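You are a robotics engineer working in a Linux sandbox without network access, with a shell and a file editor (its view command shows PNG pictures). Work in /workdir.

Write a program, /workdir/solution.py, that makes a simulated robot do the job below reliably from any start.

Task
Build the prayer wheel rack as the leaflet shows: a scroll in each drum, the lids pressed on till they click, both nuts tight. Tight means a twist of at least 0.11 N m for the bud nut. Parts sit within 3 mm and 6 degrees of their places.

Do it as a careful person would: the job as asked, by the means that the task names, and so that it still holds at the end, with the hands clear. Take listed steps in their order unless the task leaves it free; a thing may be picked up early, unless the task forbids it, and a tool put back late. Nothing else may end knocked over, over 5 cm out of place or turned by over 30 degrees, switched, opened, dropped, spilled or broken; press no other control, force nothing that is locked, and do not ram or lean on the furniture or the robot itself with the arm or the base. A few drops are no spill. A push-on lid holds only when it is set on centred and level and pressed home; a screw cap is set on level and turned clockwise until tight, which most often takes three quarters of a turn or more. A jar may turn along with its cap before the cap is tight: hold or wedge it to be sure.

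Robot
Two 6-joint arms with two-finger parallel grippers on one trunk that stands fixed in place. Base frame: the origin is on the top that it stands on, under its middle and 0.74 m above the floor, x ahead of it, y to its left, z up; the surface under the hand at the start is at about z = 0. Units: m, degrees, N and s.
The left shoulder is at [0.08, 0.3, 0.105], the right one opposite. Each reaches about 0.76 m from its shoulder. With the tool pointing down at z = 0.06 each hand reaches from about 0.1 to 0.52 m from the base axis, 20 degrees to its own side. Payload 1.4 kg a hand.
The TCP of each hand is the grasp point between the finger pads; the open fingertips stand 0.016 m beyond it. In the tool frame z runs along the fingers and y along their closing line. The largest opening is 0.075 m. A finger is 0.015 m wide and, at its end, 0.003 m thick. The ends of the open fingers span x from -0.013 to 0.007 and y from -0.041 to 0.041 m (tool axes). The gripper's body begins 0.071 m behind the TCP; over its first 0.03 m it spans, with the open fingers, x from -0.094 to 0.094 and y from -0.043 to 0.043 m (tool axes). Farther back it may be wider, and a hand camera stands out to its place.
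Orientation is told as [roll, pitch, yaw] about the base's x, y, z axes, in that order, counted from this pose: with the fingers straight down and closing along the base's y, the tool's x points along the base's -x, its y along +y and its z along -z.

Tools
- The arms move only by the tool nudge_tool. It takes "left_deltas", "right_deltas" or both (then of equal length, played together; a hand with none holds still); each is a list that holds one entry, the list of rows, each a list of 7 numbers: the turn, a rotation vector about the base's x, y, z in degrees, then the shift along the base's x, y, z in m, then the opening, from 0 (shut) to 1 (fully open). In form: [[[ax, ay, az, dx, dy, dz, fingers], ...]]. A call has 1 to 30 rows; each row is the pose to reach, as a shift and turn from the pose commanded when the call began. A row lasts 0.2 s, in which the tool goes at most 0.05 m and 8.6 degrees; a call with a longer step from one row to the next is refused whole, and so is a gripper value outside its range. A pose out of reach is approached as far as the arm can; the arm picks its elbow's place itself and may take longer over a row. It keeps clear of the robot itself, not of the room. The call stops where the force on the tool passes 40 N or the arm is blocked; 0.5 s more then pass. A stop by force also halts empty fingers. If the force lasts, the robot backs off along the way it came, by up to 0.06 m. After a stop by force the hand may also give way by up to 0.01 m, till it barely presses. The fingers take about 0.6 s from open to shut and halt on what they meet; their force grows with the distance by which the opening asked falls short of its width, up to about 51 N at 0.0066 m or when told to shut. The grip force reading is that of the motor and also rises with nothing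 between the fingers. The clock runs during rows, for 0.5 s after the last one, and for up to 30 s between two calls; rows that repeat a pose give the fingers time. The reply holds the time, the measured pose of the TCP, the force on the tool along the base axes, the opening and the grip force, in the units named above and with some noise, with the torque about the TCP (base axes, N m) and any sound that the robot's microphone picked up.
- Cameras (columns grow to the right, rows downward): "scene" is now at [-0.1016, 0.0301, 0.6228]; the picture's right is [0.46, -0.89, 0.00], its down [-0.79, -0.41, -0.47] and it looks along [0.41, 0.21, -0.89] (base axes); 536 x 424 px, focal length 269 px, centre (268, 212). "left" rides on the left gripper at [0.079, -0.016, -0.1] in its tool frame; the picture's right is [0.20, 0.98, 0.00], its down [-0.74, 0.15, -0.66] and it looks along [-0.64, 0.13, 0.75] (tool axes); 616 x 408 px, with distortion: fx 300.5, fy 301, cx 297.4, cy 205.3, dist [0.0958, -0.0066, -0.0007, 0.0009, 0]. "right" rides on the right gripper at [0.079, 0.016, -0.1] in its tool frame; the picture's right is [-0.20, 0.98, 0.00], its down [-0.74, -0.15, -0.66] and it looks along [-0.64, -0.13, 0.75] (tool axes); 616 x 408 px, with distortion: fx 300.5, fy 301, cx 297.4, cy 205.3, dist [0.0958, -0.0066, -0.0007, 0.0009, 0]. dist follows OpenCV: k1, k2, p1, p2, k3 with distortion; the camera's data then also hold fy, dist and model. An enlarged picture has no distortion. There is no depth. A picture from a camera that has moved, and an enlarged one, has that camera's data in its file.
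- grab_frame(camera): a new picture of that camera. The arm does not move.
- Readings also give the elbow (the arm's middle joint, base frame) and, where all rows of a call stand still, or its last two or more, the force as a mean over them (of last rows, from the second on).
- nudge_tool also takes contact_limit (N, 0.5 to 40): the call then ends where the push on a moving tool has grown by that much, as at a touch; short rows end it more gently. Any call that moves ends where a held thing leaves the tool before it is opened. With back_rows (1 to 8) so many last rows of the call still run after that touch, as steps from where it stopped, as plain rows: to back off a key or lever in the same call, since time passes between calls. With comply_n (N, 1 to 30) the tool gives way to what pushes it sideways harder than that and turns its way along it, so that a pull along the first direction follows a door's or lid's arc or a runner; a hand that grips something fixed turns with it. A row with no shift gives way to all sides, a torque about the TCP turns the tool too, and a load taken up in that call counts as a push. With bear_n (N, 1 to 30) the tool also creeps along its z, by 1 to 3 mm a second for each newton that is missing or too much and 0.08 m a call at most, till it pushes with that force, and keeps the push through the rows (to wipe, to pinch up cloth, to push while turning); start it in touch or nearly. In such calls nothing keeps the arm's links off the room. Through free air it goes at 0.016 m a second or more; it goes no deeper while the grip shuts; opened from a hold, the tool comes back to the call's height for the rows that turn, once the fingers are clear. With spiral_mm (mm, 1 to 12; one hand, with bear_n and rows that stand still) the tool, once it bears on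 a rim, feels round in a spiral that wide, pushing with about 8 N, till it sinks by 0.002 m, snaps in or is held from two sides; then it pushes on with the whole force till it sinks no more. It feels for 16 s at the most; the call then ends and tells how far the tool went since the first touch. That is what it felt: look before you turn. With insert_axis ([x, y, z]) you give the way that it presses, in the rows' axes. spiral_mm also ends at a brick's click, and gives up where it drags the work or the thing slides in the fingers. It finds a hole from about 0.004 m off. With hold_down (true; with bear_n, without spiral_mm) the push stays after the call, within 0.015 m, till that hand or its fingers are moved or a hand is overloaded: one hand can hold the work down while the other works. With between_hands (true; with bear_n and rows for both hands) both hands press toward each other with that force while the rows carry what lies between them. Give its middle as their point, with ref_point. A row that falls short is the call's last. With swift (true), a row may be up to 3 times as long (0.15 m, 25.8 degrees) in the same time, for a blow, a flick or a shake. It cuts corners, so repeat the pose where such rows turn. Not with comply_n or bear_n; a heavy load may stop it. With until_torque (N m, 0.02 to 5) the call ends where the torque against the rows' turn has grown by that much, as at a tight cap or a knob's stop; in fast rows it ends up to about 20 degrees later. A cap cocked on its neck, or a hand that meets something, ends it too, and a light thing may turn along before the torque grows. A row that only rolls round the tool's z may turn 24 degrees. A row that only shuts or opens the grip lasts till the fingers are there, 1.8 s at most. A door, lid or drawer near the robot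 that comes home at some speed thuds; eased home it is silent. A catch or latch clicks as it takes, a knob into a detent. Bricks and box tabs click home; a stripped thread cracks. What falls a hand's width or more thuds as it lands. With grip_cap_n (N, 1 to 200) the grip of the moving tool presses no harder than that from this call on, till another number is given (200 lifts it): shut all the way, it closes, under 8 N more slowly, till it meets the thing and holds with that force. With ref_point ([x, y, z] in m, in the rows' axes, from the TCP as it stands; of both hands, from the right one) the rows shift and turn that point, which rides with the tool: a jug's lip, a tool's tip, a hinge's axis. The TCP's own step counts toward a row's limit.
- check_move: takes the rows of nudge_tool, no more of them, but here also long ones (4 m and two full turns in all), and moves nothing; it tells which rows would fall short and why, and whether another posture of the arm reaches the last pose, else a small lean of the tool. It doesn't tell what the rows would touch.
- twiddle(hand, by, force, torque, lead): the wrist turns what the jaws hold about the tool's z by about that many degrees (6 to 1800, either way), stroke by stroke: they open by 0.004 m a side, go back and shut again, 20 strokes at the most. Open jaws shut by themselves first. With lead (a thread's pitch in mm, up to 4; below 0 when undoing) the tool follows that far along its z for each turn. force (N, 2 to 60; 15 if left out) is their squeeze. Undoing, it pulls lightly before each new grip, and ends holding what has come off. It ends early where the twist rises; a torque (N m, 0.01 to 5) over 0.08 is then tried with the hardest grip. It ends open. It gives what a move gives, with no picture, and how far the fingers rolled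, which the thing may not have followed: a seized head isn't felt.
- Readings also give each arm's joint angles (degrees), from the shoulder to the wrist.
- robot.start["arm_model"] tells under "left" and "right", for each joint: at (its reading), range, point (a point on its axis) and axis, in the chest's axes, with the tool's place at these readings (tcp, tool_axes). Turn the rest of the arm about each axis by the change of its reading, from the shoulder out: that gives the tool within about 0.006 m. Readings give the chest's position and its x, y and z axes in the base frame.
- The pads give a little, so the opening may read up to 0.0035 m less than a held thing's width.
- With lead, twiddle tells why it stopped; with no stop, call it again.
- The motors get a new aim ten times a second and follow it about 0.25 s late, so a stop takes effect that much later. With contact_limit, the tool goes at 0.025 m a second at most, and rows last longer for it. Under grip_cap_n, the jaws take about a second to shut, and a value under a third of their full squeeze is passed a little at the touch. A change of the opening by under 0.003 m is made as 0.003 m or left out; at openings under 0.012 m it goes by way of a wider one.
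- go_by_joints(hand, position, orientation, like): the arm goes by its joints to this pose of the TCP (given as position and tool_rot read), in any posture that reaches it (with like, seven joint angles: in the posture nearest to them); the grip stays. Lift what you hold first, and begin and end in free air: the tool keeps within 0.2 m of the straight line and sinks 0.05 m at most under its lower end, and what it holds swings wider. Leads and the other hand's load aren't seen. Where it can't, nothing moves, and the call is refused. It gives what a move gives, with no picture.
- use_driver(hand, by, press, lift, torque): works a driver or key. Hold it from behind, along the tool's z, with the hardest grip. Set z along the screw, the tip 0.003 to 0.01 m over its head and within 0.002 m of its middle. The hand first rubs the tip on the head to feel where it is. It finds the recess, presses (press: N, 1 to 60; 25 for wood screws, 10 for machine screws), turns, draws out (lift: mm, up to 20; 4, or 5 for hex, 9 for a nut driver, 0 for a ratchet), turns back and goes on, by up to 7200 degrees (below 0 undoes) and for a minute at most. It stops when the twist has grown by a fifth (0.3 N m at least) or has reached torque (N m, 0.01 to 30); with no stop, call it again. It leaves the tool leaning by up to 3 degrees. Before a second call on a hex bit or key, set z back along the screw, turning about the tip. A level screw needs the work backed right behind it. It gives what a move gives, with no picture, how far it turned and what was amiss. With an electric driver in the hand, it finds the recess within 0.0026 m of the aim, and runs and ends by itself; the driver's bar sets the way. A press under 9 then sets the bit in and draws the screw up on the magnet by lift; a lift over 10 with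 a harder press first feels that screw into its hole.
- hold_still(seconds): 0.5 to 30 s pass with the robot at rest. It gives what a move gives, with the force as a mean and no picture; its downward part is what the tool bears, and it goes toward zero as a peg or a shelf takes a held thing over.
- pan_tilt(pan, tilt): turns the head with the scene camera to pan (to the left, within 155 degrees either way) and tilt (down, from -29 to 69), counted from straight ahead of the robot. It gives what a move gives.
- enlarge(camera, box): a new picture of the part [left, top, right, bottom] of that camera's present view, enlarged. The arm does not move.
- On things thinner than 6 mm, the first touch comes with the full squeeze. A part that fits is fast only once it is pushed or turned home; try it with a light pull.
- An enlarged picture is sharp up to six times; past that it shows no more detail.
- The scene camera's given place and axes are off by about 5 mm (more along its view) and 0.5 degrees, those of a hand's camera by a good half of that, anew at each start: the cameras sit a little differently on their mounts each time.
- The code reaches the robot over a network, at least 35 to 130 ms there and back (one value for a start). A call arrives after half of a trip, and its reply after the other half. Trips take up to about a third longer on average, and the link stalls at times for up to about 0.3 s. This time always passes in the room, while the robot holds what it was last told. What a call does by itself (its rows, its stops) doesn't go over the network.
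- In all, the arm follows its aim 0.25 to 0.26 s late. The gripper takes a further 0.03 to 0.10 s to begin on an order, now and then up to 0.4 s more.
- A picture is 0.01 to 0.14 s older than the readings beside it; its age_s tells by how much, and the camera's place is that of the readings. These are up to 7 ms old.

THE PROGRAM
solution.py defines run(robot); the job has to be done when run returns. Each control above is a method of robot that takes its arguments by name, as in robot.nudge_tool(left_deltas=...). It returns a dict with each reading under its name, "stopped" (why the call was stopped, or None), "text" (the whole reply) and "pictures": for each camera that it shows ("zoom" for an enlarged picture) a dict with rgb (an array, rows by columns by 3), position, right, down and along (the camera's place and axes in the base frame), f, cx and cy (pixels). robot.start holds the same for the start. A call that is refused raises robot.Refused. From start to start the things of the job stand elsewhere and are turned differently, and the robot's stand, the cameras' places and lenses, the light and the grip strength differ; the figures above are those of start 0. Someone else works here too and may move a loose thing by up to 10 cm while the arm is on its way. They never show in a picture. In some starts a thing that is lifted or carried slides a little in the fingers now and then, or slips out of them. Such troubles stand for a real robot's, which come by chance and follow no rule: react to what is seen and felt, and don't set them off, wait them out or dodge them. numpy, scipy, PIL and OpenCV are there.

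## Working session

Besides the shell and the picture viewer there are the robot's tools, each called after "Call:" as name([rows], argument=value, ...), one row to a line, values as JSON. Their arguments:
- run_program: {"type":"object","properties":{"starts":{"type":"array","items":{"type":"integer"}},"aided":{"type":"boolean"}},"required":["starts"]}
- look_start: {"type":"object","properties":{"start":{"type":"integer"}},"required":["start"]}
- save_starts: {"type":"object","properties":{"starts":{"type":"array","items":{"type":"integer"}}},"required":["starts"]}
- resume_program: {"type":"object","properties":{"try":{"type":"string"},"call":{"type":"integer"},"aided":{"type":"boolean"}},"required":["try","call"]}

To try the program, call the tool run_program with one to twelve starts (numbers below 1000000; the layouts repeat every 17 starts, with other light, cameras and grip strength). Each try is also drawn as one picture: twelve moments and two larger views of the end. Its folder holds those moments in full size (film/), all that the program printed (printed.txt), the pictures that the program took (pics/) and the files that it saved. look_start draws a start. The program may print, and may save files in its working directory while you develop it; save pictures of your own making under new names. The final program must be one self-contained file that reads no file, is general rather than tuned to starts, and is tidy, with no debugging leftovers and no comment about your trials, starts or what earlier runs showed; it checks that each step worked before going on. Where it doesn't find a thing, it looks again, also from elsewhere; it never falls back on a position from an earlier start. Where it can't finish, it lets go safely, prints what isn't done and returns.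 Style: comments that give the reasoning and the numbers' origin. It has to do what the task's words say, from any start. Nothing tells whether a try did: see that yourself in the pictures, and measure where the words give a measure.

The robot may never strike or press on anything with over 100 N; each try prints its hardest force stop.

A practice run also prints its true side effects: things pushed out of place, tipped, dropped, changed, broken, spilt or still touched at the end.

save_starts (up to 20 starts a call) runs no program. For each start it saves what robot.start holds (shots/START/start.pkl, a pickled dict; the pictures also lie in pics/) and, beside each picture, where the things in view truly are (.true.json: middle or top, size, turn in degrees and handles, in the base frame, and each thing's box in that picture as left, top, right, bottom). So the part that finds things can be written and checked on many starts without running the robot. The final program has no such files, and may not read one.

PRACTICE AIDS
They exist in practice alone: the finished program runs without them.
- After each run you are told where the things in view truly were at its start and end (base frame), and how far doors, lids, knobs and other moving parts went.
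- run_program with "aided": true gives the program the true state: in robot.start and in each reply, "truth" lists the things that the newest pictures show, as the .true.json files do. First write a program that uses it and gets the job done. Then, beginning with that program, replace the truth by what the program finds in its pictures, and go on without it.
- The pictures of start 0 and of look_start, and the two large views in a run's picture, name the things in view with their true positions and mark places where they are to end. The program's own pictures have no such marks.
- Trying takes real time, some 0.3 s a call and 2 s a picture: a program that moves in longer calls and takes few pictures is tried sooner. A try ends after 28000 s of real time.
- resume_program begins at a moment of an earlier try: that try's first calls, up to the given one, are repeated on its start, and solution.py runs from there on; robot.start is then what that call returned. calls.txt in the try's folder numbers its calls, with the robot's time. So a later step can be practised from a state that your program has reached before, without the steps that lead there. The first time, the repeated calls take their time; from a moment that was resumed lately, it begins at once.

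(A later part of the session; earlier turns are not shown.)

```bash
cd /workdir; ls; wc -l src/*.py dev/*.py; cat build.py
```

```text
bak
build.py
crop.py
dev
fake
fl
lg
mont.py
pics
res
runs
sg
shots
solution.py
src
start0
   138 src/a_geometry.py
   325 src/b_vision.py
   126 src/c_models.py
   295 src/d_arm.py
   312 src/e_world.py
   301 src/f_plan.py
   266 src/g_skills.py
   148 src/h_job.py
    24 dev/collect.py
    26 dev/dims.py
     7 dev/ed.py
    93 dev/fake.py
    63 dev/hooks.py
    63 dev/kin.py
    47 dev/lib.py
    12 dev/slides.py
    13 dev/t1.py
    12 dev/t10.py
    24 dev/t11.py
    38 dev/t12.py
    12 dev/t13.py
    38 dev/t14.py
    11 dev/t15.py
    40 dev/t16.py
    14 dev/t17.py
    11 dev/t18.py
    13 dev/t19.py
    20 dev/t2.py
    34 dev/t20.py
    16 dev/t21.py
    19 dev/t22.py
    14 dev/t23.py
    10 dev/t24.py
     8 dev/t25.py
     6 dev/t26.py
    27 dev/t27.py
    29 dev/t3.py
    26 dev/t30.py
    17 dev/t31.py
     7 dev/t32.py
    10 dev/t33.py
    12 dev/t34.py
     8 dev/t35.py
    24 dev/t36.py
    15 dev/t37.py
    39 dev/t4.py
    24 dev/t40.py
    51 dev/t41.py
     6 dev/t42.py
    43 dev/t5.py
     7 dev/t6.py
    26 dev/t7.py
    32 dev/t8.py
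    15 dev/t9.py
   170 dev/vis.py
     5 dev/x_drum.py
    25 dev/x_fric.py
    31 dev/x_nut.py
    28 dev/x_probe.py
     4 dev/x_res.py
     4 dev/x_tmp.py
  3284 total
import glob,sys,re
src=''.join(open(f).read() for f in sorted(glob.glob('/workdir/src/*.py')))
if 'final' in sys.argv: src=''.join(l for l in src.splitlines(True) if not l.rstrip().endswith('#DEV'))
else: src+='\n\n'+open('/workdir/dev/hooks.py').read()+''.join('\n'+open('/workdir/dev/'+f).read() for f in sys.argv[1:])
compile(src,'solution.py','exec'); open('/workdir/solution.py','w').write(src); print(src.count('\n'),'lines')
```

```bash
cd /workdir; cat src/a_*.py src/b_*.py
```

```text
import copy
import itertools
import re

import cv2
import numpy as np
from scipy.spatial.transform import Rotation

inv, norm = np.linalg.inv, np.linalg.norm
MM = 1e-3
UP = np.array([0, 0, 1.0])


# ---------------------------------------------------------------------------------------------
# Rigid motions. A pose is a 4 x 4 matrix; a small step is (rotation vector in rad, shift in m).
# ---------------------------------------------------------------------------------------------

def unit(v):
    return v / np.maximum(norm(v, axis=-1, keepdims=True), 1e-12)


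def ramp(x, lo, hi):
    return np.clip((x - lo) / (hi - lo), 0, 1)


def shift(x=0.0, y=0.0, z=0.0):
    T = np.eye(4)
    T[:3, 3] = x, y, z
    return T


def turn(axis, degrees):
    """Rotation about axis 0, 1 or 2; an array of angles gives an array of poses."""
    a = np.radians(degrees)
    i, j = (axis + 1) % 3, (axis + 2) % 3
    T = np.zeros(np.shape(a) + (4, 4))
    T[..., axis, axis] = T[..., 3, 3] = 1
    T[..., i, i] = T[..., j, j] = np.cos(a)
    T[..., j, i] = np.sin(a)
    T[..., i, j] = -np.sin(a)
    return T


def step(d):
    T = shift(*d[3:])
    T[:3, :3] = Rotation.from_rotvec(d[:3]).as_matrix()
    return T


def gap(A, B):
    """The step, in A's axes, that leads from pose A to pose B."""
    T = inv(A) @ B
    return np.r_[Rotation.from_matrix(T[:3, :3]).as_rotvec(), T[:3, 3]]


def apply(T, P):
    return np.asarray(P, float) @ np.swapaxes(T[..., :3, :3], -1, -2) + (
        T[:3, 3] if T.ndim == 2 else T[..., None, :3, 3])


def miss(T, goal, point):
    """The turn, and the shift of a point that rides with T, that lead to the goal; in the base's axes."""
    return np.r_[Rotation.from_matrix(goal[:3, :3] @ T[:3, :3].T).as_rotvec(), apply(goal, point) - apply(T, point)]


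def spread(degrees, mm):
    """Covariance of a step, from standard deviations (one number or one per axis)."""
    return np.diag(np.r_[np.radians(degrees) * np.ones(3), np.multiply(mm, MM) * np.ones(3)] ** 2)


def heading(v):
    return np.degrees(np.arctan2(v[..., 1], v[..., 0]))


# ---------------------------------------------------------------------------------------------
# Arm kinematics. The lengths are those of robot.start["arm_model"]. Joints, in degrees: base,
# shoulder, elbow, wrist pitch, wrist yaw, roll, with the same signs for both arms.
# ---------------------------------------------------------------------------------------------

SIDE = {"left": 1, "right": -1}
SHOULDER, UPPER_ARM, FOREARM, ELBOW_BEND, WRIST = 0.02, 0.264, 0.25224, 13.76, 0.074
ROLL_TO_TCP = shift(0.044, 0, 0.1662)
DOWN = turn(1, 180)  # the tool at orientation [0, 0, 0]
LIMITS = np.array([[-148, -88, 14, -88, -88, -118], [148, 118, 175, 88, 88, 118]])


def base_of(hand):
    return np.array([0.06, 0.3 * SIDE[hand], 0.105])


def links(hand, q):
    """Poses of shoulder, elbow, wrist pitch, wrist yaw and TCP; q may be an array of postures."""
    q = np.asarray(q, float).T
    shoulder = shift(*base_of(hand)) @ turn(2, q[0]) @ shift(x=SHOULDER) @ turn(1, q[1])
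    elbow = shoulder @ shift(z=UPPER_ARM) @ turn(1, q[2] - ELBOW_BEND)
    pitch = elbow @ shift(z=FOREARM) @ turn(1, q[3] + ELBOW_BEND - 180)
    yaw = pitch @ shift(z=-WRIST) @ turn(0, q[4])
    return shoulder, elbow, pitch, yaw, yaw @ turn(2, q[5]) @ DOWN @ ROLL_TO_TCP


def forward(hand, q):
    return links(hand, q)[-1]


def jacobian(hand, q):
    """The TCP's turn and shift (base axes) per radian of each joint; q may be an array of postures."""
    shoulder, elbow, pitch, yaw, tool = links(hand, q)
    joints = ((shift(*base_of(hand)) + 0 * tool, 2), (shoulder, 1), (elbow, 1), (pitch, 1), (yaw, 0), (yaw, 2))
    return np.stack([np.concatenate([T[..., :3, k], np.cross(T[..., :3, k], (tool - T)[..., :3, 3])], -1)
                     for T, k in joints], -1)


def inverse(hand, T):
    """The posture (elbow up) for a TCP pose or an array of them; NaN where out of reach."""
    T = T @ inv(ROLL_TO_TCP) @ DOWN
    c = T[..., :3, 3] - base_of(hand)
    base = heading(c)
    M = turn(2, -base) @ T
    pitch = np.arctan2(M[..., 0, 2], M[..., 2, 2])
    r = np.hypot(c[..., 0], c[..., 1]) + WRIST * np.sin(pitch) - SHOULDER
    z = c[..., 2] + WRIST * np.cos(pitch)
    cosine = (r * r + z * z - UPPER_ARM ** 2 - FOREARM ** 2) / (2 * UPPER_ARM * FOREARM)
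    bend = np.arccos(np.where(np.abs(cosine) <= 1, cosine, np.nan))
    lift = np.arctan2(r, z) - np.arctan2(FOREARM * np.sin(bend), UPPER_ARM + FOREARM * np.cos(bend))
    lift, elbow = np.degrees(lift), np.degrees(bend) + ELBOW_BEND
    return np.stack([base, lift, elbow, np.degrees(pitch) + 180 - lift - elbow,
                     np.degrees(np.arcsin(np.clip(-M[..., 1, 2], -1, 1))),
                     np.degrees(np.arctan2(M[..., 1, 0], M[..., 1, 1]))], -1)


def room_in_joints(q):
    """Degrees left to the nearest joint limit; below 0 for a posture that can't be taken."""
    return np.nan_to_num(np.minimum(q - LIMITS[0], LIMITS[1] - q).min(-1), nan=-99)


def pointing(yaw, tilt):
    """Tool orientation with a level closing line, the fingers tilted from plumb toward yaw."""
    return turn(2, yaw) @ turn(1, -np.asarray(tilt)) @ DOWN


# ---------------------------------------------------------------------------------------------
# Pictures, and shapes whose outlines are fitted to them
# ---------------------------------------------------------------------------------------------

FAR = 3.0


def sample(image, uv):
    """Bilinear samples of an image at an array of pixel positions."""
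    flat = uv.reshape(-1, 2).astype(np.float32)
    if not len(flat):
        return np.zeros(uv.shape[:-1] + image.shape[2:])
    rows = np.pad(flat, ((0, -len(flat) % 1024), (0, 0))).reshape(-1, 1024, 2)
    out = cv2.remap(image, rows, None, cv2.INTER_LINEAR, borderMode=cv2.BORDER_REPLICATE)
    return out.reshape(-1, *image.shape[2:])[:len(flat)].reshape(uv.shape[:-1] + image.shape[2:])


class View:
    """A picture with its lens, and maps (0 to 1) of where it shows which material."""

    def __init__(self, picture):
        self.picture = picture  #DEV
        self.rgb = cv2.GaussianBlur(picture["rgb"].astype(np.float32), (0, 0), 0.6)
        self.size = np.array(self.rgb.shape[1::-1])
        self.f = np.array([picture["f"], picture.get("fy", picture["f"])])
        self.centre = np.array([picture["cx"], picture["cy"]]) - 0.5  # as an index, not a corner
        self.dist = np.array(picture.get("dist", np.zeros(5)), float)
        self.told = shift(*picture["position"])
        axes = np.array([picture["right"], picture["down"], picture["along"]]).T
        self.told[:3, :3] = Rotation.from_matrix(axes).as_matrix()
        # Ratios of the channels don't depend on the brightness. With u = log R/G, v = log G/B
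        # the table is at (0.26, 0.38) give or take 0.06, grey and white near (0.05, 0.05), brass
        # and paper at v > 0.9, copper at u > 0.6, and lacquer, even with a sheen, at u > v + 0.2.
        log = np.log(self.rgb + 4)
        u, v = log[..., 0] - log[..., 1], log[..., 1] - log[..., 2]
        gold = ramp(v, 0.55, 0.9)
        self.warmth, self.robot = u + v, np.full_like(u, FAR)  # how near the robot's body is
        self.maps = {"gold": gold,
                     "copper": np.maximum(gold, ramp(u, 0.4, 0.62) * ramp(v, 0.25, 0.45)),
                     "red": ramp(u - v, 0.03, 0.22) * ramp(u, 0.08, 0.18),
                     "black": ramp(self.rgb[..., 0], 110, 70) * ramp(u + v, 0.75, 0.5),
                     "wood": ((np.abs(u - 0.28) < 0.17) & (np.abs(v - 0.42) < 0.2)).astype(np.float32)}

    def project(self, P):
        """Pixels of points given in the camera's axes."""
        depth = np.maximum(P[..., 2], 1e-3)
        x, y = P[..., 0] / depth, P[..., 1] / depth
        k1, k2, p1, p2, _ = self.dist
        r2 = np.minimum(x * x + y * y, 4)
        k = 1 + r2 * (k1 + k2 * r2)
        return np.stack([x * k + 2 * p1 * x * y + p2 * (r2 + 2 * x * x),
                         y * k + p1 * (r2 + 2 * y * y) + 2 * p2 * x * y], -1) * self.f + self.centre

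    def on_level(self, camera, uv, z):
        """Where the ray of a pixel meets the level z, or None."""
        plain = np.reshape((uv - self.centre) / self.f, (1, 1, 2))
        ray = camera[:3, :3] @ np.r_[cv2.undistortPoints(plain, np.eye(3), self.dist).ravel(), 1]
        return camera[:3, 3] + ray * (z - camera[2, 3]) / ray[2] if ray[2] < -0.1 else None

    def inside(self, uv, margin=2):
        return ((uv > margin) & (uv < self.size - 1 - margin)).all(-1)

    def shows(self, uv, depth):
        return self.inside(uv) & (sample(self.robot, uv) > depth) & (depth > 0.02)


# Each shape gives its outline as seen from an eye (points, and the outward normals of the planes
# of sight through them), and tells which points it hides from that eye. Shapes are given in mm.

class Box:
    def __init__(self, centre, size, colour="red", bevel=0):
        self.centre, self.half = np.multiply(centre, MM), np.multiply(size, MM / 2)
        self.colour, self.bevel = colour, bevel * MM

    def outline(self, eye):
        e, core, P, N = eye - self.centre, self.half - self.bevel, [], []
        for k, a, b in itertools.product(range(3), (-1, 1), (-1, 1)):
            i, j = (k + 1) % 3, (k + 2) % 3
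            if (e[i] * a > self.half[i]) != (e[j] * b > self.half[j]):
                count = max(2, round(self.half[k] / (2.5 * MM)))
                Q = np.zeros((count, 3))
                Q[:, k] = ((np.arange(count) + 0.5) / count * 2 - 1) * (core[k] - MM)
                Q[:, i], Q[:, j] = a * core[i], b * core[j]
                n = unit(np.cross(np.eye(3)[k], Q - e))
                N.append(n * np.sign(n[:, i] * a + n[:, j] * b)[:, None])
                P.append(self.centre + Q + self.bevel * N[-1])
        return np.vstack(P + [np.zeros((0, 3))]), np.vstack(N + [np.zeros((0, 3))])

    def hides(self, eye, P, grow):
        d = eye - P + 1e-12
        a, b = (self.centre - self.half - grow - P) / d, (self.centre + self.half + grow - P) / d
        near, far = np.minimum(a, b).max(1), np.maximum(a, b).min(1)
        return (far > near) & (far > 0) & (near < 1)

    def distance(self, P):
        d = np.abs(P - self.centre) - self.half + self.bevel
        return norm(np.maximum(d, 0), axis=-1) + np.minimum(d.max(-1), 0) - self.bevel


class Turned:
    """A convex body of revolution; the profile lists (radius, height) from the bottom up. One can
    look into it from above through its bore. Its outline has a point every pitch."""

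    def __init__(self, profile, colour, x=0, pitch=2, bore=0):
        self.r, self.z, self.bore = *np.transpose(profile) * MM, bore * MM
        self.centre, self.colour, self.pitch = np.array([x * MM, 0, 0]), colour, pitch * MM

    def outline(self, eye):
        e, r, z = eye - self.centre, self.r, self.z
        # Each face (bottom, the bands, top) is seen up to some angle round from the eye's side.
        # A band ends there in a straight edge; a corner ring shows between two such angles.
        n = np.vstack([[0, -1], unit(np.c_[np.diff(z), -np.diff(r)]), [0, 1]])
        cosine = (n[:, 0] * np.r_[r[0], r] - n[:, 1] * (e[2] - np.r_[z[0], z])) / np.maximum(
            n[:, 0] * norm(e[:2]), 1e-9)
        end, rows = np.arccos(np.clip(cosine, -1, 1)), []  # angle, radius, height, tangent
        for k in range(len(r)):
            count = round(abs(end[k + 1] - end[k]) * r[k] / self.pitch)
            rows += [(end[k] + (end[k + 1] - end[k]) * (i + 0.5) / count, r[k], z[k], 0, 1, 0)
                     for i in range(count)]
            if k + 1 < len(r) and abs(cosine[k + 1]) < 1:
                dr, dz = r[k + 1] - r[k], z[k + 1] - z[k]
                count = round(np.hypot(dr, dz) / self.pitch)
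                rows += [(end[k + 1], r[k] + dr * (i + 0.5) / count, z[k] + dz * (i + 0.5) / count,
                          dr, 0, dz) for i in range(count)]
        rows = np.reshape(rows, (-1, 6))
        rows = np.vstack([rows, rows * [-1, 1, 1, 1, 1, 1]])
        a = np.arctan2(e[1], e[0]) + rows[:, 0]
        out = np.c_[np.cos(a), np.sin(a), 0 * a]
        Q = rows[:, 1:2] * out + rows[:, 2:3] * UP
        N = unit(np.cross(rows[:, 3:4] * out + rows[:, 4:5] * np.cross(UP, out) + rows[:, 5:] * UP, Q - e))
        return self.centre + Q, N * np.sign(((Q - z.mean() * UP) * N).sum(1))[:, None]

    def beyond(self, p):
        """How far points, counted from its centre, lie outside the profile (negative inside)."""
        return np.hypot(p[..., 0], p[..., 1]) - np.interp(p[..., 2], self.z, self.r)

    def hides(self, eye, P, grow):
        p, d = P - self.centre, eye - P + 1e-12
        a, b = (d[:, :2] ** 2).sum(1), (p[:, :2] * d[:, :2]).sum(1)
        root = np.sqrt(np.maximum(b * b - a * ((p[:, :2] ** 2).sum(1) - (self.r.max() + grow) ** 2), 0))
        low, high = (self.z[0] - grow - p[:, 2]) / d[:, 2], (self.z[-1] + grow - p[:, 2]) / d[:, 2]
        near = np.maximum(np.maximum((-b - root) / a, np.minimum(low, high)), 0)
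        far = np.minimum(np.minimum((-b + root) / a, np.maximum(low, high)), 1)
        t = near[:, None] + (far - near)[:, None] * np.linspace(0.03, 0.97, 7)
        rays = p[:, None] + t[..., None] * d[:, None]
        solid = (self.beyond(rays) < grow) & (norm(rays[..., :2], axis=-1) > self.bore - grow)
        return (far > near) & solid.any(1)

    def distance(self, P):
        p = P - self.centre
        d = np.stack([self.beyond(p), np.maximum(self.z[0] - p[..., 2], p[..., 2] - self.z[-1])], -1)
        return norm(np.maximum(d, 0), axis=-1) + np.minimum(d.max(-1), 0)


class Ring:
    """A circle that shows as a plain edge from above (facing 1) or from below (facing -1)."""
    colour = "plain"

    def __init__(self, r, z, x=0, facing=1):
        self.r, self.centre, self.facing = r * MM, np.array([x, 0, z]) * MM, facing

    def outline(self, eye):
        count = max(12, round(np.pi * self.r / MM)) * int((eye - self.centre)[2] * self.facing > 0)
        a = np.linspace(0, 2 * np.pi, count, endpoint=False)
        out = np.c_[np.cos(a), np.sin(a), 0 * a]
        Q = self.centre + self.r * out
        N = unit(np.cross(np.cross(UP, out), Q - eye))
        return Q, N * np.sign((N * out).sum(1))[:, None]

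    def hides(self, eye, P, grow):
        return np.zeros(len(P), bool)

    def distance(self, P):
        return np.ones(P.shape[:-1])


class Wedge:
    """A length of one finger between two sections, each (z, x back, x front, y inside, y outside)."""

    def __init__(self, sections, width, side, colour):
        self.corners = np.array([[(back, inner, z), (front, inner, z), (front, outer, z), (back, outer, z)]
                                 for z, back, front, inner, outer in sections]) * MM
        self.corners[..., 1] = side * (self.corners[..., 1] + width / 2)
        a, b = self.corners
        self.middle, self.colour = self.corners.mean((0, 1)), colour
        normals = np.vstack([unit(np.cross(np.roll(a, -1, 0) - a, b - a)), UP, UP])
        points = np.vstack([a, a[0], b[0]])
        self.normals = normals * np.sign(((points - self.middle) * normals).sum(1))[:, None]
        self.levels = (self.normals * points).sum(1)

    def outline(self, eye):
        seen, (a, b) = self.normals @ eye > self.levels, self.corners
        lines = [(a[k], b[k]) for k in range(4) if seen[k] != seen[k - 1 if k else 3]]
        lines += [(a[k], a[(k + 1) % 4]) for k in range(4) if seen[k] != seen[4] and a[0, 2] > 0.015]
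        P, N = [np.zeros((0, 3))], [np.zeros((0, 3))]
        for start, end in lines:
            count = max(2, round(norm(end - start) / (1.5 * MM)))
            P.append(start + (end - start) * ((np.arange(count) + 0.5) / count)[:, None])
            n = unit(np.cross(end - start, P[-1] - eye))
            N.append(n * np.sign(((P[-1] - self.middle) * n).sum(1))[:, None])
        return np.vstack(P), np.vstack(N)

    def hides(self, eye, P, grow):
        rate = (eye - P) @ self.normals.T + 1e-12
        t = (self.levels + grow - P @ self.normals.T) / rate
        near, far = np.where(rate < 0, t, 0).max(1), np.where(rate > 0, t, 1).min(1)
        return far > np.maximum(near, 0)


def outline(shapes, T, others=()):
    """Visible outline points, normals and materials of a model that stands at T before the camera.
    others lists what may hide it, as (pose before the camera, shapes)."""
    eye = inv(T)[:3, 3]
    pieces = [(i, *shape.outline(eye)) for i, shape in enumerate(shapes) if shape.colour]
    P, N = np.vstack([p[1] for p in pieces]), np.vstack([p[2] for p in pieces])
    owner = np.concatenate([np.full(len(p[1]), p[0]) for p in pieces])
    C = np.array([shapes[i].colour for i in owner], str)
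    before, keep = P + unit(eye - P) * 2 * MM, np.ones(len(P), bool)
    behind = P + 0.5 * (P - eye) + 1.2 * MM * N  # an edge doesn't show against its own material
    for i, shape in enumerate(shapes):
        alike = (C == shape.colour) & (shape.colour in ("red", "copper", "gold"))
        keep &= (owner == i) | ~shape.hides(eye, np.where(alike[:, None], behind, before), 0.2 * MM)
    for pose, screen in others:
        far_eye, far_points = inv(pose)[:3, 3], apply(inv(pose) @ T, before)
        for shape in screen:
            keep &= ~shape.hides(far_eye, far_points, 0.6 * MM)
    return P[keep], N[keep], C[keep]


def in_pixels(view, T, P, N):
    """Outline points in the picture: pixels, normals, pixels per step of the model, and if in view."""
    points, normals, tiny = apply(T, P), N @ T[:3, :3].T, 1e-5
    uv = view.project(points)
    along = unit(view.project(points + tiny * np.cross(normals, unit(points))) - uv)
    n = np.c_[along[:, 1], -along[:, 0]]
    rate = ((view.project(points + tiny * normals) - uv) * n).sum(1)[:, None] / tiny
    return uv, n * np.sign(rate), np.c_[np.cross(P, N), N] * np.abs(rate), view.shows(uv, points[:, 2])


def search(view, shapes, T, cov, others=(), seed=0, rounds=6, count=400):
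    """Coarse pose (model to camera): an annealed random search, within the covariance cov, for the
    outline that has the model's material on its inner side and not on its outer side."""
    rng, root, colour = np.random.default_rng(seed), np.linalg.cholesky(cov), shapes[0].colour
    X = np.zeros((1, 6))
    for level in range(rounds):
        best, width = T @ step(root @ X[0]), 0.5 ** level
        P, N, C = outline(shapes, best, others if level > 1 else ())
        pick = np.flatnonzero(C == colour)
        pick = pick[::max(1, len(pick) // 120)]
        uv, n, J, shown = in_pixels(view, best, P[pick], N[pick])
        if shown.sum() < 5:
            break
        doubt = np.sqrt(np.median(((J[shown] @ root) ** 2).sum(1))) * width
        blur = max(1.0, min(0.3 * doubt, 0.2 * np.ptp(uv[shown], axis=0).min()))
        if doubt < 0.7:
            break
        image = cv2.GaussianBlur(view.maps[colour], (0, 0), 0.7 * blur)
        X = np.vstack([X, X[rng.integers(len(X), size=count)] + rng.normal(size=(count, 6)) * width])
        D = X @ root.T
        R = T[:3, :3] @ Rotation.from_rotvec(D[:, :3]).as_matrix()
        U = view.project(P[pick] @ R.transpose(0, 2, 1) + apply(T, D[:, 3:])[:, None])
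        contrast = (sample(image, U - 1.3 * blur * n) - sample(image, U + 1.3 * blur * n)) * view.inside(U, 0)
        score = contrast.sum(1) / max(shown.sum(), 0.3 * len(pick)) - 0.004 * (X ** 2).sum(1)
        X = X[np.argsort(-score)[:count // (20 if level < rounds // 2 else 60)]]
    return T @ step(root @ X[0])


def edges(view, uv, n, C, reach):
    """The four likeliest edges along each normal: their offsets in pixels and their weights."""
    d = np.arange(-reach - 3, reach + 3.01, 0.5)
    line, across = uv[:, None] + d[:, None] * n[:, None], np.c_[-n[:, 1], n[:, 0]][:, None]
    rgb = sum(sample(view.rgb, line + k * across) for k in (-1.2, 0, 1.2)) / 3
    change, light = norm(rgb[:, 8:-4] - rgb[:, 4:-8], axis=2), rgb.mean(2) + 25
    inner, outer, fits = light[:, 2:-10], light[:, 10:-2], np.ones(change.shape)
    contrast, warmth = change / np.sqrt(inner * outer), sample(view.warmth, line)
    warmer = warmth[:, 2:-10] - warmth[:, 10:-2]
    for colour in set(C):
        k = C == colour
        if colour in view.maps:  # that material inside, and best another one outside
            m = sample(view.maps[colour], line[k])
            fits[k] = 0.25 * m[:, 1:-11] + 0.75 * np.clip(m[:, 1:-11] - m[:, 11:-1], -0.3, 1)
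        if colour == "gold":  # where brass mirrors something pale, it is still the warmer side
            fits[k] = np.maximum(fits[k], 0.5 * ramp(warmer[k], 0.15, 0.45))
        if colour == "steel":  # greyer than what lies behind it
            fits[k] = ramp(warmer[k], 0.02, -0.12)
    weight = np.maximum(fits, 0) * contrast / (contrast + 0.12) * view.inside(line[:, 6:-6], 1)
    before, here, after = change[:, :-2], change[:, 1:-1], change[:, 2:]
    weight = weight[:, 1:-1] * ((here >= before) & (here > after))
    offset = d[7:-7] + 0.25 * (before - after) / np.minimum(before - 2 * here + after, -1e-6)
    offset += (0.4 * (outer - inner) / (outer + inner))[:, 1:-1]  # blur lets the light side grow
    best = np.argsort(-weight, 1)[:, :4]
    return np.take_along_axis(offset, best, 1), np.take_along_axis(weight, best, 1)


def fit(view, shapes, T, prior, cov, others=()):
    """Fine pose from the edges near the outline at T, weighed against the pose prior (covariance
    cov). Returns the pose, its covariance, the share of the outline found and its point count."""
    # A seventh unknown lets blur and shading swell the whole outline by some 0.3 pixels, which
    # would otherwise pass for nearness. In close views the model's own error outweighs the pixel.
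    W, reaches = np.pad(inv(cov), (0, 1)) + np.diag([0] * 6 + [0.3 ** -2]), [7, 4, 3]
    fuzz = np.clip(0.25 * MM * view.f[0] / norm(T[:3, 3]), 1, 2.5)
    for _ in range(9):
        reach = fuzz * reaches[0]
        P, N, C = outline(shapes, T, others)
        uv, n, J, shown = in_pixels(view, T, P, N)
        if shown.sum() < 8:
            return T, cov, 0.0, 0
        offset, weight = edges(view, uv[shown], n[shown], C[shown], reach)
        J, x, off_prior = np.c_[J, C != "plain"][shown], np.zeros(7), np.r_[gap(prior, T), 0]
        for sigma in np.geomspace(0.45 * reach, 0.16 * reach, 6):
            w = weight * np.exp(-0.5 * ((offset - (J @ x)[:, None]) / sigma) ** 2)
            w /= w.sum(1, keepdims=True) + 0.08
            found = w.sum(1)
            # Neighbouring points err alike, so each counts as twice as noisy as it is.
            H = J.T @ (J * found[:, None]) / (2 * sigma) ** 2 + W
            x = np.linalg.solve(H, J.T @ (w * offset).sum(1) / (2 * sigma) ** 2 - W @ off_prior)
        T = T @ step(x[:6])
        if np.abs(J[:, :6] @ x[:6]).max() < 0.3 * reach:  # settled at this reach
            reaches.pop(0)
            if not reaches:
                break
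    fit.last = dict(P=P[shown], M=N[shown], C=C[shown], J=J, w=found, swell=x[6], sigma=sigma, res=(w * offset).sum(1) / np.maximum(found, 1e-9) - J @ x)  #DEV
    return T, inv(H)[:6, :6], found.mean(), len(found)
```

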